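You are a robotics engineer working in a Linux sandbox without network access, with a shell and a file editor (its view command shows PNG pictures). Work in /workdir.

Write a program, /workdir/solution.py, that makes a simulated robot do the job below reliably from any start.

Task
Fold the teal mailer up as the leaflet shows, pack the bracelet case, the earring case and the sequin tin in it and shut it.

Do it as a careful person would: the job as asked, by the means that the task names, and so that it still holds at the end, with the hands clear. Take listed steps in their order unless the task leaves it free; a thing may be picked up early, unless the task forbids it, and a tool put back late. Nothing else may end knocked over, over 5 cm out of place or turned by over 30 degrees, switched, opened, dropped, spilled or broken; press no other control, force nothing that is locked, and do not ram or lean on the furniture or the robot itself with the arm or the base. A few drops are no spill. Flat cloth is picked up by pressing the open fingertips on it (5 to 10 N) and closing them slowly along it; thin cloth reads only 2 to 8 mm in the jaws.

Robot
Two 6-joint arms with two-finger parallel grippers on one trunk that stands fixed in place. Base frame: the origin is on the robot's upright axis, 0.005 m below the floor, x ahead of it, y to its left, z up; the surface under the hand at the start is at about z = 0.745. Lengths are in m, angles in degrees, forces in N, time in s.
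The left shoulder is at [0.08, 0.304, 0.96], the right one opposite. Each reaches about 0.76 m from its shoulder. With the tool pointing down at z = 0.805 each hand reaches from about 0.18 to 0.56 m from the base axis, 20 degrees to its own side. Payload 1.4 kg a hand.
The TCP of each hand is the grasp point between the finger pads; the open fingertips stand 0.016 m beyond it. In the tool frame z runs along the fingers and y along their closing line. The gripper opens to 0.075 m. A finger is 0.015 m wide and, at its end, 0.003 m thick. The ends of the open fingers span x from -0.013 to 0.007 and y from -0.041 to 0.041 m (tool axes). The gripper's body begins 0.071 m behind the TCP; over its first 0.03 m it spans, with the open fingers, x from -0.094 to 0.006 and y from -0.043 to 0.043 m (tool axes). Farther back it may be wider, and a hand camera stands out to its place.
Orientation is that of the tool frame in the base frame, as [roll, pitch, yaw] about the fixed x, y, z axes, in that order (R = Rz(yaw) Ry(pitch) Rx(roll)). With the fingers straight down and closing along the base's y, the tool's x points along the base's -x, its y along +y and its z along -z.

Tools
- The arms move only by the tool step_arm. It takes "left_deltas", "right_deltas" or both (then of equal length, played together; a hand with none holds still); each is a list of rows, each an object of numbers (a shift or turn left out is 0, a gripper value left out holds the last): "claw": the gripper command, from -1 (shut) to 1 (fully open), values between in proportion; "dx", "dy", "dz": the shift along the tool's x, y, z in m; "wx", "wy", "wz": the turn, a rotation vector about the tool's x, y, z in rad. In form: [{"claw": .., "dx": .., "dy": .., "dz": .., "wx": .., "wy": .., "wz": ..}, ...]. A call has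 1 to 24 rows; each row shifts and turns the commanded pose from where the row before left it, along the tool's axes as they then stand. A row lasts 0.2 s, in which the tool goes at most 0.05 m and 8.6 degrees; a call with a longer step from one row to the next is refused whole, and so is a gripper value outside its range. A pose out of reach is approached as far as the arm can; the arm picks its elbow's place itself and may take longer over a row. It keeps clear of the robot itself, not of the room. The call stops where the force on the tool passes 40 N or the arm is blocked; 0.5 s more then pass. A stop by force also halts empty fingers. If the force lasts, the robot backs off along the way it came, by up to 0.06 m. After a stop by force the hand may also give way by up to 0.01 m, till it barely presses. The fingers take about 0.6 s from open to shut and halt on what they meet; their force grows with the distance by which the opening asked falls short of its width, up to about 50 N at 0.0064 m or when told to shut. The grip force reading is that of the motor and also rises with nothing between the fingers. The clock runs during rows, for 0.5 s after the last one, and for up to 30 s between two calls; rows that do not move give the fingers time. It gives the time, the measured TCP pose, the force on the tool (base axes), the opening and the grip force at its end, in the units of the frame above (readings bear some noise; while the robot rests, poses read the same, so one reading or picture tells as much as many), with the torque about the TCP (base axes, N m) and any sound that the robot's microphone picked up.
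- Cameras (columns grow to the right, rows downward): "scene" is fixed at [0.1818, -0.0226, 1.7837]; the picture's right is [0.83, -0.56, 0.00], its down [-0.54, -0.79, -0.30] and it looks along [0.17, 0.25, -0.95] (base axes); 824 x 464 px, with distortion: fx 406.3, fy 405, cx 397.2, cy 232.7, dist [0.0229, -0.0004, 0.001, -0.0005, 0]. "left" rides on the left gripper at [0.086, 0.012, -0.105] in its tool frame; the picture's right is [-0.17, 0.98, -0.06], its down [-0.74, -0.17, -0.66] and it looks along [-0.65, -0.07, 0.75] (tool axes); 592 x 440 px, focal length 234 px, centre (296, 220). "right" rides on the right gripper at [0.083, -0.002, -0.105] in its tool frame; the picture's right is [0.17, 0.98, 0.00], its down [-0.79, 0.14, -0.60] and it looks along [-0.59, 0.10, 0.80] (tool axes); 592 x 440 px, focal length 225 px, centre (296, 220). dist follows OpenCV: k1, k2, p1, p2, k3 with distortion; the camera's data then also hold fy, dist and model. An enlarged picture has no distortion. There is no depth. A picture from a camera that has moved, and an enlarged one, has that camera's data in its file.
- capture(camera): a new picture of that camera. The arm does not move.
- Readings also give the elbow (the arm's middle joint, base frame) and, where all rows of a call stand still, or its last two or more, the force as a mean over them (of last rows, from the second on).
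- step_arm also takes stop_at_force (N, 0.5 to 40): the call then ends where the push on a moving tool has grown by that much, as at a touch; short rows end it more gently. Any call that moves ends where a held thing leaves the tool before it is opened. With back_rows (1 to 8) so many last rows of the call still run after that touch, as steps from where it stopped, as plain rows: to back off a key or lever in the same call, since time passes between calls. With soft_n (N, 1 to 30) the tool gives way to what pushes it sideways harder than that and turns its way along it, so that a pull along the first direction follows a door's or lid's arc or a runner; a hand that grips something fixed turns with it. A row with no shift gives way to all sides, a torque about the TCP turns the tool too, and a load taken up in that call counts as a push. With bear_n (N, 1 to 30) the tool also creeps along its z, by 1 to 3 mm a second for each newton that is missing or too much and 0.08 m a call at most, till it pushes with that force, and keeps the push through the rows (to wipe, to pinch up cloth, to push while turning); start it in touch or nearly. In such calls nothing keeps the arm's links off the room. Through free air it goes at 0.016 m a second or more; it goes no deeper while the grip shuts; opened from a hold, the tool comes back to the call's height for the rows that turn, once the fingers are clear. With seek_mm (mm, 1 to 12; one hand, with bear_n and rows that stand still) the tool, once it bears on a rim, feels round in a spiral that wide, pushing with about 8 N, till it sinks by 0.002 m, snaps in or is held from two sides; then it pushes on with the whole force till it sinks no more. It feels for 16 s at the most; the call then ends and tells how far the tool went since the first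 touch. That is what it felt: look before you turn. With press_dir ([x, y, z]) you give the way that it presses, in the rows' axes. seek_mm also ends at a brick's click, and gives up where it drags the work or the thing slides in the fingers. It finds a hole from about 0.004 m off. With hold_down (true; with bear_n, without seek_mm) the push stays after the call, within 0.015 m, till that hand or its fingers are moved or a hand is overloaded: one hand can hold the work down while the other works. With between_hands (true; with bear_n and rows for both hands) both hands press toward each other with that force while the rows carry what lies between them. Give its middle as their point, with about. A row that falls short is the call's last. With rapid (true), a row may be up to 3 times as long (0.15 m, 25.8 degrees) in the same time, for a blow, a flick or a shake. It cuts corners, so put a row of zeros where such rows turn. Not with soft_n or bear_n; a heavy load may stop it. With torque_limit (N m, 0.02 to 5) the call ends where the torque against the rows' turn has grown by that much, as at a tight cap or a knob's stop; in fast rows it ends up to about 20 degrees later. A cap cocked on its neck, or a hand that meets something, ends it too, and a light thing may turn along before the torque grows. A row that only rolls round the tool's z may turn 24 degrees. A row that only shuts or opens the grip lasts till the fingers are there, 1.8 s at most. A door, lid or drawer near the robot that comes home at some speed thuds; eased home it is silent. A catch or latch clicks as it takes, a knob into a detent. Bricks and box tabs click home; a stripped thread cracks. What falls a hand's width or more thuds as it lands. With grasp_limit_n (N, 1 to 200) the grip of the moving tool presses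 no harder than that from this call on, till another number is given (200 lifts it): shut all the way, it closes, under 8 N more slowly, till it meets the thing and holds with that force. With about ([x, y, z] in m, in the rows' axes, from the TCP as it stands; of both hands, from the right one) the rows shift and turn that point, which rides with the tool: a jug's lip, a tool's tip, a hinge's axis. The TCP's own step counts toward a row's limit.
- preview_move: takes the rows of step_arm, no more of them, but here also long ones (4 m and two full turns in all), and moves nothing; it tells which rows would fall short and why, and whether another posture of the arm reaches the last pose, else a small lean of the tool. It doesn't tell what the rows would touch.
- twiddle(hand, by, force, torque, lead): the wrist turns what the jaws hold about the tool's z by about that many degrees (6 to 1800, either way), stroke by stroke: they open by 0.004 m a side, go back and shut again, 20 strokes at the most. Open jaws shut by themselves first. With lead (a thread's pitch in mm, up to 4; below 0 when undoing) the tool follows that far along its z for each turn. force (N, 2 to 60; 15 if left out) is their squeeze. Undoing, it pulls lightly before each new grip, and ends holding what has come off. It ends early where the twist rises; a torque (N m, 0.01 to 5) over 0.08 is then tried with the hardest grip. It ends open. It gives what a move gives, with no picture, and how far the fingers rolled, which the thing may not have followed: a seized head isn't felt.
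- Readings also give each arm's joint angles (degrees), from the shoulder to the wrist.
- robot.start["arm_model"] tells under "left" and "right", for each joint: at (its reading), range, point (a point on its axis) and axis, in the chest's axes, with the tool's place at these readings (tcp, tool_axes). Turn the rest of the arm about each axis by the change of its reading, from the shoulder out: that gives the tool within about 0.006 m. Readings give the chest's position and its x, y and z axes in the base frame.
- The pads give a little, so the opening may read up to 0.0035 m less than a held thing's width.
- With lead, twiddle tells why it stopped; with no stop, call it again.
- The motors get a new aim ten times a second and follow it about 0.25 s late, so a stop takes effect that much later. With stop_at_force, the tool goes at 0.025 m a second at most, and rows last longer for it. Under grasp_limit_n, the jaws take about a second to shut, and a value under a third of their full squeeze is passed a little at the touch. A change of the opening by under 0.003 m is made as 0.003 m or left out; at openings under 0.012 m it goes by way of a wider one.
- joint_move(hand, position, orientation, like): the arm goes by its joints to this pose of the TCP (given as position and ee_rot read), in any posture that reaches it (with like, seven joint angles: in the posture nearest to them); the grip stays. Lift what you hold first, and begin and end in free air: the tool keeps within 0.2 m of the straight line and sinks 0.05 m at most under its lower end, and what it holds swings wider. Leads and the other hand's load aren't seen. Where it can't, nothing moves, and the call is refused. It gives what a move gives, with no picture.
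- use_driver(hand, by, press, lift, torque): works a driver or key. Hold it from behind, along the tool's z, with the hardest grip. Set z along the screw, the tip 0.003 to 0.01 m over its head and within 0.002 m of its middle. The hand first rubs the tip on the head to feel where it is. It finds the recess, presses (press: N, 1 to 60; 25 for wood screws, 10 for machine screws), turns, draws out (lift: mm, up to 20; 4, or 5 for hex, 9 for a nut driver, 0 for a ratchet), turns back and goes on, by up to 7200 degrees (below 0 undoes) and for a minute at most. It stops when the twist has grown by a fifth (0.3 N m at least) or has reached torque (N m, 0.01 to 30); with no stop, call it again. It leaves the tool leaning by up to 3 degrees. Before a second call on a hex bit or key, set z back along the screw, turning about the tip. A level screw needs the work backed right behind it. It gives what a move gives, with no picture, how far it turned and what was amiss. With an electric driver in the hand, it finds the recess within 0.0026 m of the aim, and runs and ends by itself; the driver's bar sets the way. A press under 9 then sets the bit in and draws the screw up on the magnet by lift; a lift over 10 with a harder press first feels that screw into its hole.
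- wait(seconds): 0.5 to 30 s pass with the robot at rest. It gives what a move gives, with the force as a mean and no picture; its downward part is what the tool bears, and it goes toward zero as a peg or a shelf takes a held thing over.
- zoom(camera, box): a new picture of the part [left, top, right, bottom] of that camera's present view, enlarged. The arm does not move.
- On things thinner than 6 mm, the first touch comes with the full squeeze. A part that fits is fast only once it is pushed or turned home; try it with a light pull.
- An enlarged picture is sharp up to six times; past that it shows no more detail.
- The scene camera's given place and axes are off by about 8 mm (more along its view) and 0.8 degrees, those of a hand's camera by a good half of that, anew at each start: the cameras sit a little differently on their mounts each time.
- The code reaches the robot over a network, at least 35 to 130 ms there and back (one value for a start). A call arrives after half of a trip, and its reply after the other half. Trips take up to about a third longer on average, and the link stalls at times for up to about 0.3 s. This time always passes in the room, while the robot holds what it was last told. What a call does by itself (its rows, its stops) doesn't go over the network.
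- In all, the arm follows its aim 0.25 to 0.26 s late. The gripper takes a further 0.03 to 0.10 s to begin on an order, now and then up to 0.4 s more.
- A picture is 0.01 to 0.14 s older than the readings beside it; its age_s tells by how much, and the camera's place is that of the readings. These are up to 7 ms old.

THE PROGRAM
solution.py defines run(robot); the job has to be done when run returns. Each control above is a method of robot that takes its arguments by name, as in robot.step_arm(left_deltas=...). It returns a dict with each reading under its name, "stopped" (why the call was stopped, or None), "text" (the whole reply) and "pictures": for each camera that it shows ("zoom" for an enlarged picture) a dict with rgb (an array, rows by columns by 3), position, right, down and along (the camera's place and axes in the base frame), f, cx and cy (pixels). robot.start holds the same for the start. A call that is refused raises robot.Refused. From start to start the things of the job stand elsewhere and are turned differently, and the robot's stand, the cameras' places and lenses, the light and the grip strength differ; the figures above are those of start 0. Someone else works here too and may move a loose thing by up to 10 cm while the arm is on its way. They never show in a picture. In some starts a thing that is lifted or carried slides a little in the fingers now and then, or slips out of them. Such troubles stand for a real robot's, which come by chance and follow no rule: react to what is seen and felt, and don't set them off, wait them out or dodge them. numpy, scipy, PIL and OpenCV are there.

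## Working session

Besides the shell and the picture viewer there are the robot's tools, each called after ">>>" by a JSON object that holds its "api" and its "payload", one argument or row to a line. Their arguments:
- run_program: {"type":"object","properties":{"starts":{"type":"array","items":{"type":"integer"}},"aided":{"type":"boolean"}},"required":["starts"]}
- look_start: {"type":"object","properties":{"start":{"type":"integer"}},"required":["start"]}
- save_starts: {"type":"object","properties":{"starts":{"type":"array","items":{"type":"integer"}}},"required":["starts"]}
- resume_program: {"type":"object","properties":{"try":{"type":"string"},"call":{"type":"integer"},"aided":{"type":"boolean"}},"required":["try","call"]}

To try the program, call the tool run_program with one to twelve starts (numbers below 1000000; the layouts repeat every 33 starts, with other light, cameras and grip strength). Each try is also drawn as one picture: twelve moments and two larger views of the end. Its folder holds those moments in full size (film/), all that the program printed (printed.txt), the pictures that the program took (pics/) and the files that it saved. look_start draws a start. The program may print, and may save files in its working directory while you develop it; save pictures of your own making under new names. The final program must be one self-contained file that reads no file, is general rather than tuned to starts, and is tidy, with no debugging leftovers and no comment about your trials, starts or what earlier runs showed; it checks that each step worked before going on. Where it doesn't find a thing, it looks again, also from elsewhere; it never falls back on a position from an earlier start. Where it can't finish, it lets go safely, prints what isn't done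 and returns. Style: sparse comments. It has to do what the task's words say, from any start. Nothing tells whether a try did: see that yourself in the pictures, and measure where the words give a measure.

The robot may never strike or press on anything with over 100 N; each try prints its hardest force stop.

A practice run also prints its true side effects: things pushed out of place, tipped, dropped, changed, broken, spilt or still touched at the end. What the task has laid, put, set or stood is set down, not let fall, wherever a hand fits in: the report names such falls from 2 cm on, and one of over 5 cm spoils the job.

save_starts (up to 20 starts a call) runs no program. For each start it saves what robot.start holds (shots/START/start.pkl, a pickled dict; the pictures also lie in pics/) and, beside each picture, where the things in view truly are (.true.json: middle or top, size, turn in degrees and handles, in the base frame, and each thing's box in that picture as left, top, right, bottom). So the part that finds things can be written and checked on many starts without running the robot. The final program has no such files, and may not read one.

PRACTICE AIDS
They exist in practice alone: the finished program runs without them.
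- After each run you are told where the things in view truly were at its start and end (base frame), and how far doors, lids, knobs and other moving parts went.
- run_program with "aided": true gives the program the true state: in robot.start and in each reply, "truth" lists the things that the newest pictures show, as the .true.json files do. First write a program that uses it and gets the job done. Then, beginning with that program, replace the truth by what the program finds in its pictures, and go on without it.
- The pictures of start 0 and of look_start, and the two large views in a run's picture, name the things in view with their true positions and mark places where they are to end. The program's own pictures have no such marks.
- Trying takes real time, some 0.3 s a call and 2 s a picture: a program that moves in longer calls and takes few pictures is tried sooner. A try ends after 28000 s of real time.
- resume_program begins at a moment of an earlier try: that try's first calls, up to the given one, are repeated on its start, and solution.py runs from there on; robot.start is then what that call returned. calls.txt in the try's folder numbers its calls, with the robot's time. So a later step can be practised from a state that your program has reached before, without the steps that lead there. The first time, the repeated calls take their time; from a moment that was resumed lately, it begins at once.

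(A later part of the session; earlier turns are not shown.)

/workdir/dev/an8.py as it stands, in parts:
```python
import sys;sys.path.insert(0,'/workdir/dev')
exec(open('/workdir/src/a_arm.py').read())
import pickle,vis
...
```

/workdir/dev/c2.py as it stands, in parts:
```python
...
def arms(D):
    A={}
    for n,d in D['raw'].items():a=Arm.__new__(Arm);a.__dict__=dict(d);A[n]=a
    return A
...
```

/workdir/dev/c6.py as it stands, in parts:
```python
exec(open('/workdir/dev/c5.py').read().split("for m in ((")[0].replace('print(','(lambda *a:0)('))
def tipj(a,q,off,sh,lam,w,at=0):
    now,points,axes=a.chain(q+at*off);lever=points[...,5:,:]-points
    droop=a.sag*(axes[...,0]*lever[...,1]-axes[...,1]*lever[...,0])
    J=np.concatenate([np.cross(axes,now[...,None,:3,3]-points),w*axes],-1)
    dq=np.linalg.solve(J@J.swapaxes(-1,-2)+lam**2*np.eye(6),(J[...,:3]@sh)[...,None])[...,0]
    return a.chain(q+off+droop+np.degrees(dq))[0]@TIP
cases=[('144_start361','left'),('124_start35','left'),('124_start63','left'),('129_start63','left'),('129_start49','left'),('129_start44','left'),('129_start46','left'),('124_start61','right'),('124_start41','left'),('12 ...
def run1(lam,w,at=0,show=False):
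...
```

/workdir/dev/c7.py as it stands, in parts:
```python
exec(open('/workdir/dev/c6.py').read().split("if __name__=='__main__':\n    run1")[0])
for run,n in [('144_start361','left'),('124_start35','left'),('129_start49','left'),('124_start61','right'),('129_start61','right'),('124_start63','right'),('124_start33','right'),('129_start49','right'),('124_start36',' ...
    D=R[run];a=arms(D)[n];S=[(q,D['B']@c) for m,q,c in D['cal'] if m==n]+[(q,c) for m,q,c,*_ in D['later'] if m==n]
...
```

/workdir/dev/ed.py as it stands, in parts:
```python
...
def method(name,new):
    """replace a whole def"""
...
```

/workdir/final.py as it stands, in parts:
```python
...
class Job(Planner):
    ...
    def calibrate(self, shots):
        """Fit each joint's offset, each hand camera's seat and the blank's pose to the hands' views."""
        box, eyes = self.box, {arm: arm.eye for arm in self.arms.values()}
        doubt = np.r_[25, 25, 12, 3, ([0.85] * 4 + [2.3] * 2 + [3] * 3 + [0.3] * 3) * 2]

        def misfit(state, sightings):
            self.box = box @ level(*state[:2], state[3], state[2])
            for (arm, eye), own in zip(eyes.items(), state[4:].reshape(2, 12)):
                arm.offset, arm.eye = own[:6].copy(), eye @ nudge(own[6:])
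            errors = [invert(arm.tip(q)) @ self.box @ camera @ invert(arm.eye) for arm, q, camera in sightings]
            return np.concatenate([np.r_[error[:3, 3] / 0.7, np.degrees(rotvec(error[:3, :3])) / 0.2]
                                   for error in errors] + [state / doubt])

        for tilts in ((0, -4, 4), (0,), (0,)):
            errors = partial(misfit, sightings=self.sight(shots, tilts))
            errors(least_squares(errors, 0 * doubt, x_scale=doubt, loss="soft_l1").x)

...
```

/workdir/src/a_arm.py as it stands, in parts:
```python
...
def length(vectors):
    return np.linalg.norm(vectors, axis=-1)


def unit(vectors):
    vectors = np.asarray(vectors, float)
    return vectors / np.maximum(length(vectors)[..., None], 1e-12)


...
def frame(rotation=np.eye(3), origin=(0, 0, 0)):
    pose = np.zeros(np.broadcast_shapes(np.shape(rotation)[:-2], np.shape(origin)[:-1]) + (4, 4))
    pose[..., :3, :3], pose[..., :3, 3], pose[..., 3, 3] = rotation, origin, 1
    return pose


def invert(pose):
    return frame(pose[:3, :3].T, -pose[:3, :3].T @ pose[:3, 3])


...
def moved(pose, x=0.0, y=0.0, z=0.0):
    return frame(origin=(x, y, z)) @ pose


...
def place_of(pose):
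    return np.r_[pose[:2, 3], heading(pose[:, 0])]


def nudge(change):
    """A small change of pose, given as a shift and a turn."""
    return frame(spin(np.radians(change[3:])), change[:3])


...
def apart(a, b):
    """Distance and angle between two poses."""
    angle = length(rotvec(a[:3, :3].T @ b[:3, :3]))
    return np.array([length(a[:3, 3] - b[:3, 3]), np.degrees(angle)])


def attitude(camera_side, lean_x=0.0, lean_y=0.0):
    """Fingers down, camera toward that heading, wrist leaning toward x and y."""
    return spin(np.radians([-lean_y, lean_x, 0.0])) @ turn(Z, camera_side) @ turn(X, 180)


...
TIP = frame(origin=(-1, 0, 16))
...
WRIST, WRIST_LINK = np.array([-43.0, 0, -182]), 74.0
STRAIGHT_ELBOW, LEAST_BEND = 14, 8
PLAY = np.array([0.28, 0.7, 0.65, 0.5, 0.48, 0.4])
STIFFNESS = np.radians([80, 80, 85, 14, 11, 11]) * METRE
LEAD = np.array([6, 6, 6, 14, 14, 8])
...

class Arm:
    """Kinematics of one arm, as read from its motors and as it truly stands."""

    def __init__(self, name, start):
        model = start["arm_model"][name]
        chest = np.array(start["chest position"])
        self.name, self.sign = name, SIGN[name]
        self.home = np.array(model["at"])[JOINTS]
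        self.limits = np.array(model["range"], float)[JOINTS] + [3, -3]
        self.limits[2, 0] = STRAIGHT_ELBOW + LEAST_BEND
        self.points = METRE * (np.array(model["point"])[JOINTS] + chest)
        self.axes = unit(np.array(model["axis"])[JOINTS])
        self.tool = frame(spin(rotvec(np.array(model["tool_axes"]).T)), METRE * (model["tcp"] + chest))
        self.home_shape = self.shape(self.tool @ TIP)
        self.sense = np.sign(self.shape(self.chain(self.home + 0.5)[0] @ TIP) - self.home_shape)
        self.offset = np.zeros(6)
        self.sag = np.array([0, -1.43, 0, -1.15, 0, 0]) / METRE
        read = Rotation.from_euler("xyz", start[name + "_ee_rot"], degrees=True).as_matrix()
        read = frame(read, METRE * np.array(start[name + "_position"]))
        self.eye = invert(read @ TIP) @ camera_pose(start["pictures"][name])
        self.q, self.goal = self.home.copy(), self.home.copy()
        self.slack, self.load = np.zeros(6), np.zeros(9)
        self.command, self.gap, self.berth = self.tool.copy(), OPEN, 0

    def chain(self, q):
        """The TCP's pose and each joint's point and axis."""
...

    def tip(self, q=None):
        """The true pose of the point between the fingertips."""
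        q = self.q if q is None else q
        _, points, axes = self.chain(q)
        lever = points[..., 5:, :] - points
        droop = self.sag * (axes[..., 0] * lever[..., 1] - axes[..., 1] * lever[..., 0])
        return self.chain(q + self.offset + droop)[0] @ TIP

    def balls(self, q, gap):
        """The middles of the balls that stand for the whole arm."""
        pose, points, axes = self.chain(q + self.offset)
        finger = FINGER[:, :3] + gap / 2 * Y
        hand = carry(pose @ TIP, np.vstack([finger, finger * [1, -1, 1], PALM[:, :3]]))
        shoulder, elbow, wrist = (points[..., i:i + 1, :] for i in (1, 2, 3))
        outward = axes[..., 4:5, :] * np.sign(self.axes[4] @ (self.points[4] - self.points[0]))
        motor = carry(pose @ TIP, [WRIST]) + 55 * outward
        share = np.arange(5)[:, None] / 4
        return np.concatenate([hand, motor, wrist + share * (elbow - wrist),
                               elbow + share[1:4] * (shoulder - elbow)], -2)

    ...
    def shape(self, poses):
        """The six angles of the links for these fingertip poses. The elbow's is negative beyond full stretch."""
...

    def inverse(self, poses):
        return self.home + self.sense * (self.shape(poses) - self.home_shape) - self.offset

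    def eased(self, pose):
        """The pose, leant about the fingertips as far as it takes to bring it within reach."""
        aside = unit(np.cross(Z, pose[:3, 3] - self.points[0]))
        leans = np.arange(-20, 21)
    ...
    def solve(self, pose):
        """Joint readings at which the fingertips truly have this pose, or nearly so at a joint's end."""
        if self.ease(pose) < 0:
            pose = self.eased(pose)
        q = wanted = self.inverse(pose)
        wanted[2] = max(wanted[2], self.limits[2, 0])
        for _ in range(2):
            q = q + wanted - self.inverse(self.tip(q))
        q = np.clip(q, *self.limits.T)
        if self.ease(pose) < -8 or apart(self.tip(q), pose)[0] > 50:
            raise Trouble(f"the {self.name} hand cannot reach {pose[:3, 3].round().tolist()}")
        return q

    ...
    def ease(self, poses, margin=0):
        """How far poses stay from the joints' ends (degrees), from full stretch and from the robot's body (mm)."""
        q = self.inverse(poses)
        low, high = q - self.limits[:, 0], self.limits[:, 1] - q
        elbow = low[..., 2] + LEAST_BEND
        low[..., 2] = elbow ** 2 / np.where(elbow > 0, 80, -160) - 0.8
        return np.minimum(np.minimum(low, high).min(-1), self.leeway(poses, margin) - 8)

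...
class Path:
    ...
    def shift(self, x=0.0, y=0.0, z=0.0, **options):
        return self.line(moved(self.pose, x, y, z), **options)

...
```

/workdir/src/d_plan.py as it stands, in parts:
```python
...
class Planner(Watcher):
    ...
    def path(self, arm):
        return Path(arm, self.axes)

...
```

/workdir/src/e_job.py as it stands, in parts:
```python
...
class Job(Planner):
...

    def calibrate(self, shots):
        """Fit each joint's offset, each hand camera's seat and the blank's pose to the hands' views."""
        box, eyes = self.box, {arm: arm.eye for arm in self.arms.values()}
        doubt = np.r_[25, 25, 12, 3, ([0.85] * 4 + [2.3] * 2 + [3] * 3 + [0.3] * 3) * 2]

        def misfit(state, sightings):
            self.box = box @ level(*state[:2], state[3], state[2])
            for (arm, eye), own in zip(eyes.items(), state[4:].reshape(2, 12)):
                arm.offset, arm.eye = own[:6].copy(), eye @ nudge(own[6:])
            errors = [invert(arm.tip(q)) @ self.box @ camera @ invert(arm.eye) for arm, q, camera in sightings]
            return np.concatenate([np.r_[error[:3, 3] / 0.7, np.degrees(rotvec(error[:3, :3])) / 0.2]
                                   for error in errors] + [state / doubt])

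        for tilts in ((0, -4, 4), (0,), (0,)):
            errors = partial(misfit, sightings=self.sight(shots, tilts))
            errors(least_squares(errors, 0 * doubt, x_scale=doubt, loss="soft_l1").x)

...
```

```bash
cd /workdir && cat > dev/c8.py <<'E'
exec(open('/workdir/dev/c6.py').read().split("def tipj")[0])
def tipj(a,q,off,sh,lam,it):
    now,points,axes=a.chain(q);lever=points[...,5:,:]-points
    q0=q+off+a.sag*(axes[...,0]*lever[...,1]-axes[...,1]*lever[...,0])
    if it<0:
        T=a.chain(q0)[0]@TIP;r=unit(points[...,3,:]-points[...,1,:]);s=r@sh
        if it==-1:loss=s*lam**2/(lam**2+(q[...,2]-14)**2)
        else:
            spare=length(np.diff(a.points[1:4],axis=0)).sum()-length(points[...,3,:]-points[...,1,:]);loss=np.maximum(s,0)*np.exp(-spare/np.maximum(s,1e-3)*lam)
        return frame(origin=sh-r*loss[...,None])@T
    for _ in range(it+1):
        J=np.concatenate([np.cross(axes,now[...,None,:3,3]-points),1000*axes],-1)
        dq=np.linalg.solve(J@J.swapaxes(-1,-2)+lam**2*np.eye(6),(J[...,:3]@sh)[...,None])[...,0]
        now,points,axes=a.chain(q0+np.degrees(dq))
    return now@TIP
cases=[('144_start361','left'),('124_start35','left'),('129_start49','left'),('124_start61','right'),('129_start61','right'),('124_start63','right'),('124_start33','right'),('129_start49','right'),('124_start36','right'),('124_start63','left')]
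def run1(lam,it):
    o=[];m=[]
    for run,n in cases:
        D=R[run];a=arms(D)[n];S=[(q,D['B']@c) for m_,q,c in D['cal'] if m_==n]+[(q,c) for m_,q,c,*_ in D['later'] if m_==n]
        Q=np.array([s[0] for s in S]);C=np.array([s[1] for s in S]);p=np.r_[[.7]*3,[3]*6,[.3]*3,[20]*3];x=0*p
        def f(x,ok):
            E=np.linalg.inv(tipj(a,Q[ok],x[:6],x[12:],lam,it))@C[ok]@invert(a.eye@nudge(x[6:12]));return np.r_[np.c_[E[:,:3,3],rv(E[:,:3,:3])/.3].ravel(),x/p]
        for ok in (Q[:,2]>55,Q[:,2]>0):r=least_squares(f,x,x_scale=p,loss='soft_l1',args=(ok,));x=r.x
        o.append(r.cost);m.append(length(r.fun[:-len(p)].reshape(-1,6)[:,:3]).max())
    print(lam,it,np.int32(o),int(sum(o)),np.array(m),flush=True)
for it in (0,1,3):
    for lam in (15,25,40,60):run1(lam,it)
for lam in (0,10,15,20):run1(lam,-1)
for lam in (.6,1,1.5):run1(lam,-2)
E
time python3 dev/c8.py
```

```text
15 0 [ 54 163 158 103 129  90  43 108  87 142] 1082 [5.7 8.  5.  5.6 5.4 7.7 3.6 8.1 4.4 4. ]
25 0 [ 56 160 158 103 129  89  43 107  89 145] 1084 [7.2 7.5 5.  5.8 5.4 7.3 4.  7.4 4.5 4.1]
40 0 [ 56 159 161 105 129  89  44 108  92 150] 1099 [7.4 6.5 5.1 6.2 5.8 6.6 4.6 7.4 4.4 4.7]
60 0 [ 56 167 172 114 134  92  49 113  96 162] 1160 [7.1 6.5 5.3 6.7 6.6 6.  5.5 7.9 4.4 6.3]
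15 1 [ 60 170 164  99 123  88  43 107  86 148] 1091 [ 6.8 10.9  5.2  6.3  7.5 10.   4.1  7.4  4.3  4.9]
25 1 [ 60 162 160  97 121  85  43 107  87 149] 1075 [7.5 8.7 5.3 5.4 6.3 8.6 4.3 7.4 4.3 5.1]
40 1 [ 60 152 159  96 119  83  44 109  89 153] 1067 [6.9 6.8 5.4 6.1 5.9 6.8 4.7 7.6 4.3 5.7]
60 1 [ 59 158 170 104 122  86  48 112  93 162] 1119 [6.8 6.9 5.6 7.1 7.  5.7 5.4 7.9 4.2 6.8]
15 3 [ 58 163 170 102 126  91  42 107  86 148] 1096 [ 6.6  8.4  5.6  8.3  9.  11.8  4.1  7.5  4.3  4.7]
25 3 [ 60 163 161  99 122  86  43 107  87 149] 1081 [7.6 9.6 5.3 6.  7.  9.2 4.3 7.4 4.3 5. ]
40 3 [ 60 151 159  96 119  83  44 108  89 153] 1068 [6.8 6.8 5.4 6.1 5.9 6.8 4.7 7.6 4.3 5.7]
60 3 [ 59 157 170 104 122  86  48 112  93 162] 1119 [6.8 6.8 5.6 7.1 7.  5.7 5.4 7.9 4.2 6.8]
0 -1 [ 61 182 160  98 123  88  43 108  86 142] 1096 [ 8.3 13.6  6.5  6.   6.8  9.8  3.7  7.8  4.4  3.7]
10 -1 [ 61 173 156  97 121  87  43 108  87 144] 1082 [ 7.5 11.8  5.1  5.7  6.2  9.2  4.   7.4  4.4  4.1]
15 -1 [ 60 164 154  96 120  86  44 109  89 147] 1072 [ 8.2 10.1  5.2  5.7  5.5  8.5  4.3  7.3  4.4  4.7]
20 -1 [ 58 156 153  95 120  85  45 111  91 150] 1067 [7.8 8.4 5.2 5.8 5.6 7.8 4.6 7.5 4.4 5.4]
0.6 -2 [ 53 141 159  97 117  84  43 108  86 142] 1035 [5.8 6.8 5.2 5.8 5.6 6.3 3.7 7.8 4.4 3.7]
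1 -2 [ 57 146 154  95 119  85  43 108  86 142] 1039 [6.5 6.8 5.1 5.5 5.3 7.4 3.7 7.8 4.4 3.7]
1.5 -2 [ 59 157 156  97 121  86  43 108  86 142] 1059 [7.4 8.  5.1 5.5 6.1 8.6 3.7 7.8 4.4 3.7]
real	0m35.836s
user	0m35.630s
sys	0m0.202s
```

```bash
cd /workdir && python3 - <<'E'
t=open('dev/c8.py').read()
a=t.index("    if it<0:");b=t.index("cases=")
t=t[:a]+'''    J=np.concatenate([np.cross(axes,now[...,None,:3,3]-points),1000*axes],-1)
    dq=np.degrees(np.linalg.solve(J@J.swapaxes(-1,-2)+it**2*np.eye(6),(J[...,:3]@sh)[...,None])[...,0])
    dq*=lam/np.maximum(np.abs(dq).max(-1,keepdims=True),lam)
    return a.chain(q0+dq)[0]@TIP
'''+t[b:t.index("for it in (0,1,3)")]+'''for it in (1,20):
    for lam in (6,7,8,9,10,12):run1(lam,it)
'''
open('dev/c9.py','w').write(t)
E
time python3 dev/c9.py
```

```text
6 1 [ 35 187 186 111 124  84  46 113  87 149] 1126 [6.7 7.6 7.1 6.3 6.2 5.1 3.5 8.3 4.4 5.8]
7 1 [ 31 166 172 105 119  81  44 109  87 143] 1061 [6.  6.7 6.  6.2 6.  5.  3.5 7.9 4.4 4.1]
8 1 [ 28 157 164 102 117  79  43 106  87 141] 1028 [4.8 6.7 5.2 5.4 5.8 4.9 3.5 7.8 4.4 4. ]
9 1 [ 25 152 161  99 117  80  43 106  87 141] 1015 [2.9 6.6 5.2 5.3 5.5 4.9 3.5 7.9 4.4 4. ]
10 1 [ 22 153 157  99 119  82  43 106  87 141] 1014 [2.4 6.6 5.1 5.5 5.3 4.8 3.5 7.9 4.4 4. ]
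12 1 [ 21 156 156  99 127  87  43 108  87 141] 1030 [2.2 6.6 5.  5.6 5.  4.8 3.5 8.6 4.4 4. ]
6 20 [ 36 183 181 110 124  84  46 112  88 149] 1119 [6.7 7.6 6.6 6.5 5.9 5.1 3.8 8.  4.4 5.6]
7 20 [ 32 163 168 105 120  81  44 108  88 144] 1058 [6.6 6.6 5.4 6.5 5.6 5.  3.8 7.6 4.4 4.1]
8 20 [ 29 155 161 103 119  80  43 105  88 143] 1033 [5.4 6.6 5.1 6.4 5.3 4.9 3.8 7.6 4.4 4. ]
9 20 [ 27 152 158 101 121  82  43 106  88 143] 1026 [3.2 6.6 5.1 5.7 5.1 4.8 3.8 7.7 4.4 4. ]
10 20 [ 24 153 156 101 124  85  43 107  88 143] 1029 [2.7 6.6 5.  5.8 4.9 4.7 3.8 7.7 4.4 4. ]
12 20 [ 24 156 158 102 129  88  43 108  88 143] 1044 [2.6 6.6 5.  5.7 5.4 6.2 3.8 7.7 4.4 4. ]
real	0m22.330s
user	0m22.085s
sys	0m0.242s
```

```bash
cd /workdir && cat > dev/c10.py <<'E'
exec(open('/workdir/dev/c6.py').read().split("def tipj")[0])
def tipj(a,q,off,sh,g):
    now,points,axes=a.chain(q)
    def mom(p):lever=p-points;return (axes[...,0]*lever[...,1]-axes[...,1]*lever[...,0])/1000
    q0=q+off+np.r_[0,g[:3],0,0]*mom(points[...,5:,:])+np.r_[0,g[3:7],0]*mom(now[...,None,:3,3])
    J=np.concatenate([np.cross(axes,now[...,None,:3,3]-points),axes],-1)
    dq=np.degrees(np.r_[sh,0,0,0]@np.linalg.inv(J));dq*=10/np.maximum(np.abs(dq).max(-1,keepdims=True),10)
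    return a.chain(q0+dq)[0]@TIP
g0=np.array([-1.43,0,-1.15,0,0,0,0]);H=np.zeros((7,7));b=np.zeros(7);tot=0;XS=[]
if len(sys.argv)>1:g0=np.array(eval(sys.argv[1]),float)
for run,D in R.items():
    if len(D['later'])<30:continue
    for n,a in arms(D).items():
        S=[(q,D['B']@c) for m_,q,c in D['cal'] if m_==n]+[(q,c) for m_,q,c,*_ in D['later'] if m_==n]
        Q=np.array([s[0] for s in S]);C=np.array([s[1] for s in S]);p=np.r_[[.6]*3,[2.3]*3,[3]*3,[.3]*3,[2]*3];ref=a.inverse(frame(attitude(180),(420,a.points[0][1],850)))
        def f(x,g):
            sh=x[12:]+(a.chain(ref)[0]-a.chain(ref+x[:6])[0])[:3,3]
            E=np.linalg.inv(tipj(a,Q,x[:6],sh,g))@C@invert(a.eye@nudge(x[6:12]));return np.r_[np.c_[E[:,:3,3],rv(E[:,:3,:3])/.3].ravel(),x/p]
        r=least_squares(f,0*p,x_scale=p,args=(g0,));tot+=r.cost;XS.append(r.x)
        G=np.array([(f(r.x,g0+1e-3*e)-r.fun)/1e-3 for e in np.eye(7)]).T;G-=r.jac@np.linalg.lstsq(r.jac,G,rcond=None)[0];H+=G.T@G;b+=G.T@r.fun
print(tot,np.mean(XS,0),np.std(XS,0))
for idx in ([0,1,2],[3,4,5,6],list(range(7))):
    rest=[i for i in range(7) if i not in idx];d=np.zeros(7);d[rest]=-g0[rest];d[idx]=np.linalg.solve(H[np.ix_(idx,idx)]+1e-2*np.eye(len(idx)),-(b+H@d)[idx]);print((g0+d).round(2).tolist(),tot+b@d+d@H@d/2)
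E
time python3 dev/c10.py
```

```text
8372.587241503563 [ 0.  -0.6  0.6  0.4  0.2 -0.3  0.   0.1 -2.1  0.1  0.   0.   0.5 -0.5  2.5] [0.4 0.4 0.5 2.5 1.5 1.8 3.  2.6 6.  0.3 0.2 0.2 1.  1.3 0.8]
[-1.61, 0.09, -5.43, 0.0, 0.0, 0.0, 0.0] 8200.639167490444
[0.0, 0.0, 0.0, -1.76, 1.02, -2.66, 1.2] 8231.724598834995
[-0.26, -4.83, 2.06, -1.32, 4.45, -5.38, 1.39] 8076.577308152651
real	0m5.961s
user	0m5.760s
sys	0m0.194s
```

```bash
cd /workdir && cat dev/ed.py; sed -n 1,124p src/a_arm.py; cat dev/dry.py | head -70; cat dev/all.sh dev/dd.sh dev/go.sh
```

```text
import glob
def sub(a,b,count=1):
    hits=[f for f in sorted(glob.glob('/workdir/src/*.py'))+['/workdir/dev/w.py'] if a in open(f).read()]
    assert len(hits)==1,(hits,a[:80])
    t=open(hits[0]).read();assert count==0 or t.count(a)==count,(t.count(a),a[:80]);open(hits[0],'w').write(t.replace(a,b))
def method(name,new):
    """replace a whole def"""
    import re
    for f in sorted(glob.glob('/workdir/src/*.py')):
        t=open(f).read();m=re.search(r'^( *)def '+name+r'\(',t,re.M)
        if m:
            e=re.compile(r'\n+(?= {0,%d}[^ \n])|\n*\Z'%len(m[1])).search(t,m.end());open(f,'w').write(t[:m.start()]+new.strip('\n')+t[e.start():]);return
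    raise KeyError(name)
"""Fold a roll-end mailer, pack three things in it and shut it. Lengths are in mm, angles in degrees."""
from contextlib import suppress
from functools import partial
from itertools import product

import cv2
import numpy as np
from scipy.ndimage import grey_erosion
from scipy.optimize import least_squares
from scipy.spatial import cKDTree
from scipy.spatial.distance import cdist
from scipy.spatial.transform import Rotation

METRE = 1000.0
X, Y, Z = np.eye(3)
SIGN = {"left": -1, "right": 1}


class Trouble(Exception):
    """A step did not work."""


class Slipped(Trouble):
    """What the jaws held has left them."""


# ---------------------------------------------------------------- geometry

def sin(degrees):
    return np.sin(np.radians(degrees))


def cos(degrees):
    return np.cos(np.radians(degrees))


def length(vectors):
    return np.linalg.norm(vectors, axis=-1)


def unit(vectors):
    vectors = np.asarray(vectors, float)
    return vectors / np.maximum(length(vectors)[..., None], 1e-12)


def heading(vector):
    return np.degrees(np.arctan2(vector[1], vector[0]))


def wrap(degrees):
    return (degrees + 180) % 360 - 180


def spin(vector):
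    return cv2.Rodrigues(np.asarray(vector, float))[0]


def turn(axis, degrees):
    """Rotation matrices about one axis, for one angle or an array of them."""
    x, y, z = axis
    cross = np.array([[0, -z, y], [z, 0, -x], [-y, x, 0]])
    degrees = np.asarray(degrees, float)[..., None, None]
    return np.eye(3) + sin(degrees) * cross + (1 - cos(degrees)) * (cross @ cross)


def rotvec(matrix):
    return Rotation.from_matrix(matrix).as_rotvec()


def frame(rotation=np.eye(3), origin=(0, 0, 0)):
    pose = np.zeros(np.broadcast_shapes(np.shape(rotation)[:-2], np.shape(origin)[:-1]) + (4, 4))
    pose[..., :3, :3], pose[..., :3, 3], pose[..., 3, 3] = rotation, origin, 1
    return pose


def invert(pose):
    return frame(pose[:3, :3].T, -pose[:3, :3].T @ pose[:3, 3])


def carry(pose, points):
    points = np.asarray(points, float)
    if points.ndim == 1:
        return pose[..., :3, :3] @ points + pose[..., :3, 3]
    return points @ np.swapaxes(pose[..., :3, :3], -1, -2) + pose[..., None, :3, 3]


def about(point, rotation):
    return frame(rotation, point - rotation @ point)


def moved(pose, x=0.0, y=0.0, z=0.0):
    return frame(origin=(x, y, z)) @ pose


def level(x, y, yaw, z=0.0):
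    return frame(turn(Z, yaw), np.stack(np.broadcast_arrays(x, y, z), -1))


def place_of(pose):
    return np.r_[pose[:2, 3], heading(pose[:, 0])]


def nudge(change):
    """A small change of pose, given as a shift and a turn."""
    return frame(spin(np.radians(change[3:])), change[:3])


def backed(pose, distance):
    return pose @ frame(origin=-distance * Z)


def blend(a, b, share):
    step = rotvec(a[:3, :3].T @ b[:3, :3]) * share
    return frame(a[:3, :3] @ spin(step), a[:3, 3] + (b[:3, 3] - a[:3, 3]) * share)


def apart(a, b):
    """Distance and angle between two poses."""
    angle = length(rotvec(a[:3, :3].T @ b[:3, :3]))
    return np.array([length(a[:3, 3] - b[:3, 3]), np.degrees(angle)])


def attitude(camera_side, lean_x=0.0, lean_y=0.0):
    """Fingers down, camera toward that heading, wrist leaning toward x and y."""
import sys,os
os.makedirs(f'/tmp/dry{sys.argv[1]}',exist_ok=True);os.chdir(f'/tmp/dry{sys.argv[1]}');sys.path.insert(0,'/workdir/dev')
from w import *
LAY=pickle.load(open('/workdir/dev/lay.pkl','rb'))
EDGES={7:(245,.03),23:(268,.16),26:(175,-.08),6:(181,.01),11:(208,-.04),8:(169,-.09)}
class Fake:
    class Refused(Exception):pass
    def __init__(s,n):s.start=pickle.load(open(f'/workdir/shots/{n}/start.pkl','rb'));s.n=n
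    def __getattr__(s,k):return lambda **a:dict(s.start,text='time_s',stopped=None)
class Dry(Dev):
    DUMP=False
    def save(s):pass
    def report_grip(s,*a):pass
    def note(s,r):
        s.reply=r;s.clicked=True
        for a in s.arms.values():a.q=a.goal
    def opening(s,a):return 45 if 16<=s.step<=18 and a is s.packer and s.picking else 2.6 if a.gap==0 else a.gap+5*(2<=s.step<6)
    picking=False;step=0
    def bring(s,arm,name):
        s.picking=True;log('  grasp',arm.name[0],'%d,%d'%s.grasp(arm,name)[::2]);super().bring(arm,name);s.things[name]=s.box;s.picking=False
    def note_thing(s,*a):return True
    def note_board(s,*a):pass
    def scene_view(s,*a):pass
    hand_view=scene_view
    def survey(s):
        n=s.robot._r.n;T=LAY[n];t=T['teal mailer'];s.box=level(*np.array(t['centre'][:2])*1e3,t['yaw'],t['centre'][2]*1e3)
        v=View(s.scene,camera_pose(s.scene),(10,.8),s.greys['scene'],s.robot_balls(14));f=Fit([v],s.box,s.angles,FLAT);v.pose=s.box@invert(f.box)@f.cameras[0]
        for k in THINGS:s.things[k]=level(*np.array(T[k]['centre'][:2])*1e3,T[k]['yaw'],s.box[2,3]+8)
        P=np.array([p[:3,3] for p in s.things.values()])
        Room.front_edge=staticmethod((lambda *a:EDGES[n]) if n in EDGES else FE)
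        s.surveyed=True;b=T.get('order board');B=level(*np.array(b['centre'][:2])*1e3,b['yaw']+90,s.box[2,3]+4) if b else find_board(v,list(P),s.box[2,3]+4)
        s.board=s.board_home=B@level(0,0,180*(carry(invert(B),s.box[:3,3])[1]<0));s.room=Room([v],v,s.box,s.board,s.things)
        s.right_limit=min([-300]+list(P[:,1]-130));log('  box',place_of(s.box).astype(int))
    def look(s,*a,**k):
        if 14<s.angles['front']<25:s.angles['front']=25
        s.towable|=s.angles['front']>20
    def travel(s,arm,pose,gap=None,bulk=0):
        s.Q=[];super().travel(arm,pose,gap,bulk);h=np.sqrt(s.hazard(arm,np.array(s.Q),cKDTree(carry(s.box,skin(s.angles))),bulk))
        if h.max()>24:log('  travel',arm.name,(32-h).astype(int))
    def tow(s,arm,way,boxes):
        super().tow(arm,way,boxes);E=np.random.default_rng(s.robot.n).normal(size=3)*[3,3,1.5];s.box=s.box@level(*E+[0,12*(s.front_slope<90),0]);s.pen([*boxes,s.box])
    def drag(s,arm,pose,boxes):
        super().drag(arm,pose,boxes)
        if s.step>1:s.pen(boxes)
    def pen(s,boxes):
        K=skin(s.angles);B=np.array([blend(a,b,t) for a,b in zip(boxes,boxes[1:]) for t in(.33,.66,1)]);P=np.abs(carry(invert(s.board)@B,K[K[:,2]<28]));d=(BOARD_HALF-P)[...,:2].min(-1).max()
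        F=s.room.fixed;F=F[F[:,2]>s.box[2,3]+15];c=cKDTree(F).query(carry(B,K))[0].min()
        if d>-3:log('  BOARD%+d'%d)
        if c<6:log('  CLUTTER%d'%(cKDTree(F).query(carry(B,K))[0]<14).sum(1).max())
    def play(s,path,**k):s.Q=[q for q,_,_ in path.rows];super().play(path,**k)
FE=Room.front_edge
class Win(Dry):
    def station(s,plan,variants,home=HOME):
        s.room.obstacles=cKDTree([[0,0,0]]);s.room.edge=(100,0)
        if s.step not in eval(sys.argv[3]):
            P=s.chance.normal(home,(50,80,30),(300,3));_,p,s.side,A=s.rate(plan,variants,home,P);s.box=level(*p,s.box[2,3]);return A
        for p in eval(sys.argv[4]):
            c,_,s.side,A=s.rate(plan,variants,p,np.array([p],float));B=level(*p,s.box[2,3]);o=f'@{p} {c:.0f} {[getattr(a,"name",a) for a in A if np.ndim(a)==0 and not callable(a)]}';W=[];card=cKDTree(carry(B,skin(s.angles)))
            for a,k in plan(*A).items():
                K=B@placed(s.mirror,np.array(k));q=a.inverse(K);m=np.c_[q-a.limits[:,0],a.limits[:,1]-q];e=a.ease(K);W.append(a.balls(q,40))
                o+=' '+a.name[0]+':'+' '.join(f'k{i}={e[i]:.0f}'+('body' if e[i]<m[i].min() else 'bsepyr'[m[i].argmin()%6]+'-+'[m[i].argmin()//6]) for i in range(len(K)) if e[i]<5)
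                x=clearance(card,W[-1],RADII)[:,LINKS];o+=f' card{x.min():.0f}@{x.min(1).argmin()},{x.min(0).argmin()}'*int(x.min()<10)
            if len(W)==2:x=np.minimum(spacing(W[0],W[1][:1]),spacing(W[1][:1],W[0]));o+=f' arms{x[:,LINKS].min():.0f}@{x[:,LINKS].min(1).argmin()} hands{x[:,HAND].min():.0f}'
            log(o)
        P=np.mgrid[320:521:20,0:321:80,home[2]//10*10-90:home[2]+91:5].reshape(3,-1).T.astype(float);B=level(*P.T,s.box[2,3]);C=np.full(len(P),99.)
        for extra,s.side,*A in variants:
            K={a:placed(s.mirror,np.array(k)) for a,k in plan(*A).items()};c=extra+s.strain(K,B);k=(c<8)&(c<C)
            if k.any():C[k]=np.minimum(C[k],c[k]+s.risk(K,B[k]))
        o=''
        for y in range(0,321,80):
cd /workdir; bash dev/dd.sh "range(0,33,2)" "range(1,33,2)" | grep . | sed -E 's/\[0\] box \[[^]]*\]//; s/  +/ /g' | sort -k2 -n > /tmp/all.txt
cd /workdir;(python3 dev/dry.py a "$1" & python3 dev/dry.py b "$2"; wait) | grep -v ^While
python3 - <<'P'
import re,os;V=os.environ.get('V')
for d in 'ab':
    t=open(f'/tmp/dry{d}/log.txt').read().replace("'","").replace(', ',',').replace('left','L').replace('right','R')
    for blk in t.split('=== ')[1:]:
        o=''
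        for st in re.split(r'\n(?=\[\d+\])',blk):
            L=st.split('\n');x=[]
            for l in L[1:]:
                l=' '.join(l.split())
                if l.startswith('station'):
                    if '>' in l:
                        if V or int(l.split()[1].split('>')[1])>20:x.append(l[8:])
                    elif int(l.split()[1])>15:x.append(l[8:])
                elif l.startswith('travel'):
                    v=[int(k) for k in re.findall(r'-?\d+',l)]
                    if min(v)<-6:x.append(f'T{l[7]}{min(v)}@{v.index(min(v))}/{len(v)-1}')
                elif l and not l.startswith(('STOP','DONE')):x.append(l.replace('crowd,strain,risk',''))
            if x or not o:o+=(L[0].split()[0] if o else L[0])+' '+' '.join(x)+' '
        print(o+'\n')
P
#!/bin/bash
echo "import sys;sys.path.insert(0,'/workdir/dev');import w
def run(robot): w.main(robot,$1)" > /workdir/solution.py
```

```bash
cd /workdir && cp -r src old/src_149 && cat > /tmp/e.py <<'E'
import sys;sys.path.insert(0,'/workdir/dev');from ed import *
sub("STRAIGHT_ELBOW, LEAST_BEND = 14, 8\n","STRAIGHT_ELBOW, LEAST_BEND = 14, 8\nFLEX = np.array([0, 0.5, 1, -0.5, 0, 0])\n")
sub("        self.offset = np.zeros(6)\n","        self.offset, self.shift = np.zeros(6), np.zeros(3)\n        self.midway = self.inverse(frame(attitude(180), (420, self.points[0, 1], 850)))\n")
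a=open('/workdir/src/a_arm.py').read();i=a.index("    def tip(self");j=a.index("    def balls(")
sub(a[i:j],'''    def adjust(self, offset, shift):
        """Take on offsets of the joints. In the middle of the reach they turn the hand but hardly displace it."""
        self.offset = offset.copy()
        self.shift = shift + (self.chain(self.midway)[0] - self.chain(self.midway + offset)[0])[:3, 3]

    def true_chain(self, q):
        """The chain as it stands at these readings, with the joints' offsets, their sag and the hand's shift."""
        pose, points, axes = self.chain(q)
        droop = self.sag * np.cross(axes, points[..., 5:, :] - points)[..., 2]
        rates = np.concatenate([np.cross(axes, pose[..., None, :3, 3] - points), axes], -1)
        turns = np.degrees(self.shift @ np.linalg.inv(rates)[..., :3, :])
        turns /= np.maximum(np.abs(turns).max(-1, keepdims=True) / 10, 1)
        return self.chain(q + self.offset + droop + turns)

    def tip(self, q=None):
        """The true pose of the point between the fingertips."""
        return self.true_chain(self.q if q is None else q)[0] @ TIP

''')
sub("pose, points, axes = self.chain(q + self.offset)","pose, points, axes = self.true_chain(q)")
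sub("(self.shape(poses) - self.home_shape) - self.offset","(self.shape(moved(poses, *-self.shift)) - self.home_shape) - self.offset")
sub('''        q = wanted = self.inverse(pose)
        wanted[2] = max(wanted[2], self.limits[2, 0])
        for _ in range(2):
            q = q + wanted - self.inverse(self.tip(q))
''','''        q, wanted = np.clip(self.inverse(pose), *self.limits.T), self.shape(pose)
        wanted[2] = max(wanted[2], LEAST_BEND)
        for _ in range(3):
            q += self.sense * (wanted - self.shape(self.tip(q)))
            q += self.sense * FLEX * max(self.limits[2, 0] - q[2], 0)
''')
sub("elbow = low[..., 2] + LEAST_BEND","elbow = np.minimum(low[..., 2] + LEAST_BEND, self.shape(poses)[..., 2])")
sub("([0.85] * 4 + [2.3] * 2 + [3] * 3 + [0.3] * 3) * 2]","np.repeat([0.6, 2.3, 2, 3, 0.3] * 2, 3)]")
sub('''state[4:].reshape(2, 12)):
                arm.offset, arm.eye = own[:6].copy(), eye @ nudge(own[6:])
''','''state[4:].reshape(2, -1)):
                arm.adjust(own[:6], own[6:9])
                arm.eye = eye @ nudge(own[9:])
''')
E
python3 /tmp/e.py && cat > dev/c11.py <<'E'
exec(open('/workdir/dev/c6.py').read().split("def tipj")[0])
import types
w=types.ModuleType('w');w.__dict__.update(globals());sys.modules['w']=w
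def calib2(D):
    A=arms(D)
    for a in A.values():a.shift=np.zeros(3);a.midway=a.inverse(frame(attitude(180),(420,a.points[0,1],850)))
    J=Job.__new__(Job);J.box=D['box0'];J.arms=A;J.sight=lambda *a:[s for n in A for s in [(A[m],q,c) for m,q,c in D['cal'] if m==n][-5:]];J.calibrate(None);shift=J.box@invert(D['B']);out=[]
    for n,q,c,step,B2,_ in D['later']:
        a=A[n];E=invert(shift@B2)@a.tip(q)@a.eye@invert(c)@B2;dz=(a.tip(q)-shift@c@invert(a.eye))[2,3]
        out.append([length(E[:2,3]),abs(dz),length(rv(E[:3,:3])[:2]),abs(rv(E[:3,:3])[2])])
    return np.array(out),place_of(invert(D['B'])@J.box),A
rng=np.random.default_rng(0)
for run in ('144_start361','124_start35','124_start63','129_start49'):
    t=time.time();E,b,A=calib2(R[run]);print(run,E.max(0),b,'%.1fs'%(time.time()-t))
    for a in A.values():
        o=[];t=time.time()
        for _ in range(1500):
            P=frame(attitude(rng.uniform(90,270),*rng.uniform(-30,30,2)),rng.uniform([250,-200,740],[620,400,1000])*[1,-a.sign,1]);e=a.ease(P)
            if e>-12:
                try:q=a.solve(P);o.append([e,*apart(a.tip(q),P),q[2]])
                except Trouble:o.append([e,-1,0,0])
        o=np.array(o);print('  ',a.offset,a.shift,*[f'[{lo},{hi}] n{k.sum()} x{(o[k,1]<0).sum()} {o[k,1:3].max(0)}' for lo,hi in((-12,-1),(-1,0),(0,3),(3,999)) for k in[(o[:,0]>lo)&(o[:,0]<=hi)] if k.any()],'%.1fms'%((time.time()-t)/len(o)*1e3))
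E
python3 dev/c11.py
```

```text
144_start361 [6.6 8.1 1.  0.1] [-1.1 -0.2  0. ] 6.2s
   [0.2 0.  0.5 6.4 3.  0.4] [28.4 -6.8 -4.9] [-12,-1] n177 x6 [29.6 14.6] [-1,0] n15 x0 [20.7  5.5] [0,3] n37 x0 [6.9 1.6] [3,999] n674 x0 [0. 0.] 2.8ms
   [ 0.1 -0.8  0.4 -3.1  1.4 -1.4] [-12.1   3.5  -1.5] [-12,-1] n157 x7 [ 6.5 15.4] [-1,0] n7 x0 [1.6 1. ] [0,3] n35 x0 [0.9 0.1] [3,999] n600 x0 [0.3 0. ] 2.9ms
124_start35 [7.3 4.7 1.7 0.8] [-1.2 -0.9  0.2] 5.4s
   [ 0.1 -0.6  0.4  4.6  0.4 -1.3] [20.3 -2.  -5.4] [-12,-1] n152 x4 [28.7 18. ] [-1,0] n9 x0 [1.9 1. ] [0,3] n38 x0 [3.2 0.7] [3,999] n687 x0 [0. 0.] 2.7ms
   [ 0.1 -1.1  0.2  1.7  0.6  1. ] [ 6.4  0.4 -8. ] [-12,-1] n166 x4 [19.2 15. ] [-1,0] n17 x0 [1.3 1. ] [0,3] n40 x0 [0.6 0.2] [3,999] n653 x0 [0. 0.] 2.7ms
124_start63 [5.8 6.9 1.2 1.4] [-3.7  0.3  0.3] 7.7s
   [ 0.3 -0.6 -0.1 -3.7  2.  -0.5] [-17.1  -0.8  -1. ] [-12,-1] n182 x4 [ 5.7 14. ] [-1,0] n10 x0 [3.2 1. ] [0,3] n36 x0 [1.4 0.3] [3,999] n526 x0 [0. 0.] 2.9ms
   [ 0.1 -0.2  0.2  5.   0.4 -0.5] [21.7  0.6 -6.2] [-12,-1] n156 x9 [19.9 14.3] [-1,0] n12 x0 [3.5 1.2] [0,3] n39 x0 [1.5 0.4] [3,999] n692 x0 [0. 0.] 2.7ms
129_start49 [9.1 6.7 1.7 1.3] [ 3.3 -2.8  0.3] 10.9s
   [0.  0.7 0.5 2.4 0.4 0.1] [13.9 -2.4  4.6] [-12,-1] n155 x8 [32.2 21.9] [-1,0] n14 x0 [14.1  3.1] [0,3] n44 x0 [0.9 0.2] [3,999] n668 x0 [0. 0.] 2.7ms
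   [-0.   0.2 -0.2 -3.2 -2.2 -0.4] [-11.7 -14.    3.3] [-12,-1] n162 x5 [ 5.3 13. ] [-1,0] n13 x0 [3.4 1. ] [0,3] n38 x0 [1.2 0.3] [3,999] n573 x0 [0.1 0. ] 2.8ms
```

```bash
cd /workdir && cat > /tmp/e.py <<'E'
import sys;sys.path.insert(0,'/workdir/dev');from ed import *
sub('''        turns = np.degrees(self.shift @ np.linalg.inv(rates)[..., :3, :])
        turns /= np.maximum(np.abs(turns).max(-1, keepdims=True) / 10, 1)
''','''        turns = capped(np.degrees(self.shift @ np.linalg.inv(rates)[..., :3, :]))
''')
sub('''

class Arm:''','''

def capped(turns, most=10):
    return turns / np.maximum(np.abs(turns).max(-1, keepdims=True) / most, 1)


class Arm:''')
method('inverse','''
    def inverse(self, poses):
        shape = self.shape(poses)
        turns = capped(20 * (shape - self.shape(moved(poses, *-self.shift / 20))))
        return self.home + self.sense * (shape - turns - self.home_shape) - self.offset
''')
E
python3 /tmp/e.py && python3 dev/c11.py && cat > dev/c12.py <<'E'
exec(open('/workdir/dev/c11.py').read().split("rng=")[0])
import inspect,textwrap
src=open('/workdir/src/e_job.py').read();src=textwrap.dedent(src[src.index('    def calibrate'):src.index('    def note_thing')]).replace('((0, -4, 4), (0,), (0,))','((0,),)')
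for name in sys.argv[1:]:
    s=src
    if 'q' in name:s=s.replace('loss="soft_l1"','loss="linear"')
    if 'f' in name:s=s.replace('loss="soft_l1"','loss="soft_l1",f_scale=2.5')
    if '1' in name:s=s.replace('[0.6, 2.3, 2,','[0.6, 2.3, 1,')
    if '4' in name:s=s.replace('[0.6, 2.3, 2,','[0.6, 2.3, 4,')
    if 'n' in name:s=s.replace('/ 0.7,','/ 1.2,').replace('/ 0.2]','/ 0.3]')
    exec(s);Job.calibrate=calibrate
    res={run:calib2(D) for run,D in R.items() if D['later']};E=np.vstack([r[0] for r in res.values()])
    print(name,'median',np.median(E,0).round(2),'90%',np.percentile(E,90,axis=0).round(2),'99%',np.percentile(E,99,axis=0).round(2),'max',E.max(0),'box rms',np.sqrt(np.mean([r[1]**2 for r in res.values()],0)),flush=True)
E
(python3 dev/c12.py - q nq & python3 dev/c12.py n 1 n4; wait)
```

```text
144_start361 [6.6 8.1 1.  0.1] [-1.1 -0.2  0. ] 6.1s
   [0.2 0.  0.5 6.4 3.  0.4] [28.4 -6.8 -4.9] [-12,-1] n171 x6 [ 6.  14.6] [-1,0] n12 x0 [2.7 1.6] [0,3] n40 x0 [0. 0.] [3,999] n669 x0 [0. 0.] 3.2ms
   [ 0.1 -0.8  0.4 -3.1  1.4 -1.4] [-12.1   3.5  -1.5] [-12,-1] n146 x6 [ 6.5 15.4] [-1,0] n17 x0 [1.6 2. ] [0,3] n37 x0 [0.9 0.1] [3,999] n600 x0 [0.3 0. ] 3.2ms
124_start35 [7.3 4.7 1.7 0.8] [-1.2 -0.9  0.2] 5.3s
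   [ 0.1 -0.6  0.4  4.6  0.4 -1.3] [20.3 -2.  -5.4] [-12,-1] n142 x4 [31.1 18. ] [-1,0] n13 x0 [2.3 1.5] [0,3] n36 x0 [1.9 0.4] [3,999] n687 x0 [0. 0.] 3.1ms
   [ 0.1 -1.1  0.2  1.7  0.6  1. ] [ 6.4  0.4 -8. ] [-12,-1] n165 x4 [19.2 15. ] [-1,0] n16 x0 [1.3 1. ] [0,3] n42 x0 [4.1 1. ] [3,999] n653 x0 [0. 0.] 3.1ms
124_start63 [5.8 6.9 1.2 1.4] [-3.7  0.3  0.3] 7.7s
   [ 0.3 -0.6 -0.1 -3.7  2.  -0.5] [-17.1  -0.8  -1. ] [-12,-1] n154 x4 [ 5.7 13.4] [-1,0] n17 x0 [1.5 2. ] [0,3] n43 x0 [3.1 0.7] [3,999] n537 x0 [0.1 0. ] 3.2ms
   [ 0.1 -0.2  0.2  5.   0.4 -0.5] [21.7  0.6 -6.2] [-12,-1] n147 x8 [27.1 14.3] [-1,0] n12 x0 [3.2 1.3] [0,3] n38 x0 [4.7 1. ] [3,999] n694 x0 [0. 0.] 3.1ms
129_start49 [9.1 6.7 1.7 1.3] [ 3.3 -2.8  0.3] 11.1s
   [0.  0.7 0.5 2.4 0.4 0.1] [13.9 -2.4  4.6] [-12,-1] n155 x8 [23.6 21.9] [-1,0] n12 x0 [0.9 1. ] [0,3] n42 x0 [2.4 0.5] [3,999] n670 x0 [0. 0.] 3.1ms
   [-0.   0.2 -0.2 -3.2 -2.2 -0.4] [-11.7 -14.    3.3] [-12,-1] n133 x5 [ 5.5 13. ] [-1,0] n27 x0 [2.1 2. ] [0,3] n43 x0 [3.4 0.9] [3,999] n584 x0 [0.1 0. ] 3.2ms
n median [2.2 1.1 0.4 0.3] 90% [4.2 3.  0.9 0.7] 99% [7.2 5.2 1.5 1.1] max [10.5  8.6  2.1  1.4] box rms [1.4 0.8 0.2]
- median [2.1 1.2 0.4 0.3] 90% [4.1 3.1 0.9 0.7] 99% [6.6 5.3 1.5 1.1] max [9.1 8.1 2.  1.4] box rms [1.5 0.8 0.2]
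q median [2.  1.1 0.4 0.3] 90% [4.  3.  0.9 0.7] 99% [6.8 5.3 1.5 1.1] max [9.3 7.6 2.  1.4] box rms [1.3 0.9 0.2]
1 median [2.1 1.1 0.4 0.3] 90% [4.1 3.  0.9 0.7] 99% [6.9 5.3 1.5 1.1] max [9.3 8.1 2.  1.3] box rms [1.3 0.8 0.1]
nq median [2.2 1.1 0.4 0.3] 90% [4.2 2.9 0.9 0.7] 99% [7.1 5.2 1.5 1.1] max [10.7  7.4  2.1  1.4] box rms [1.4 0.8 0.2]
n4 median [2.2 1.2 0.4 0.3] 90% [4.3 3.  0.9 0.7] 99% [7.2 5.3 1.5 1.1] max [10.5  8.2  2.1  1.4] box rms [1.5 1.  0.2]
```

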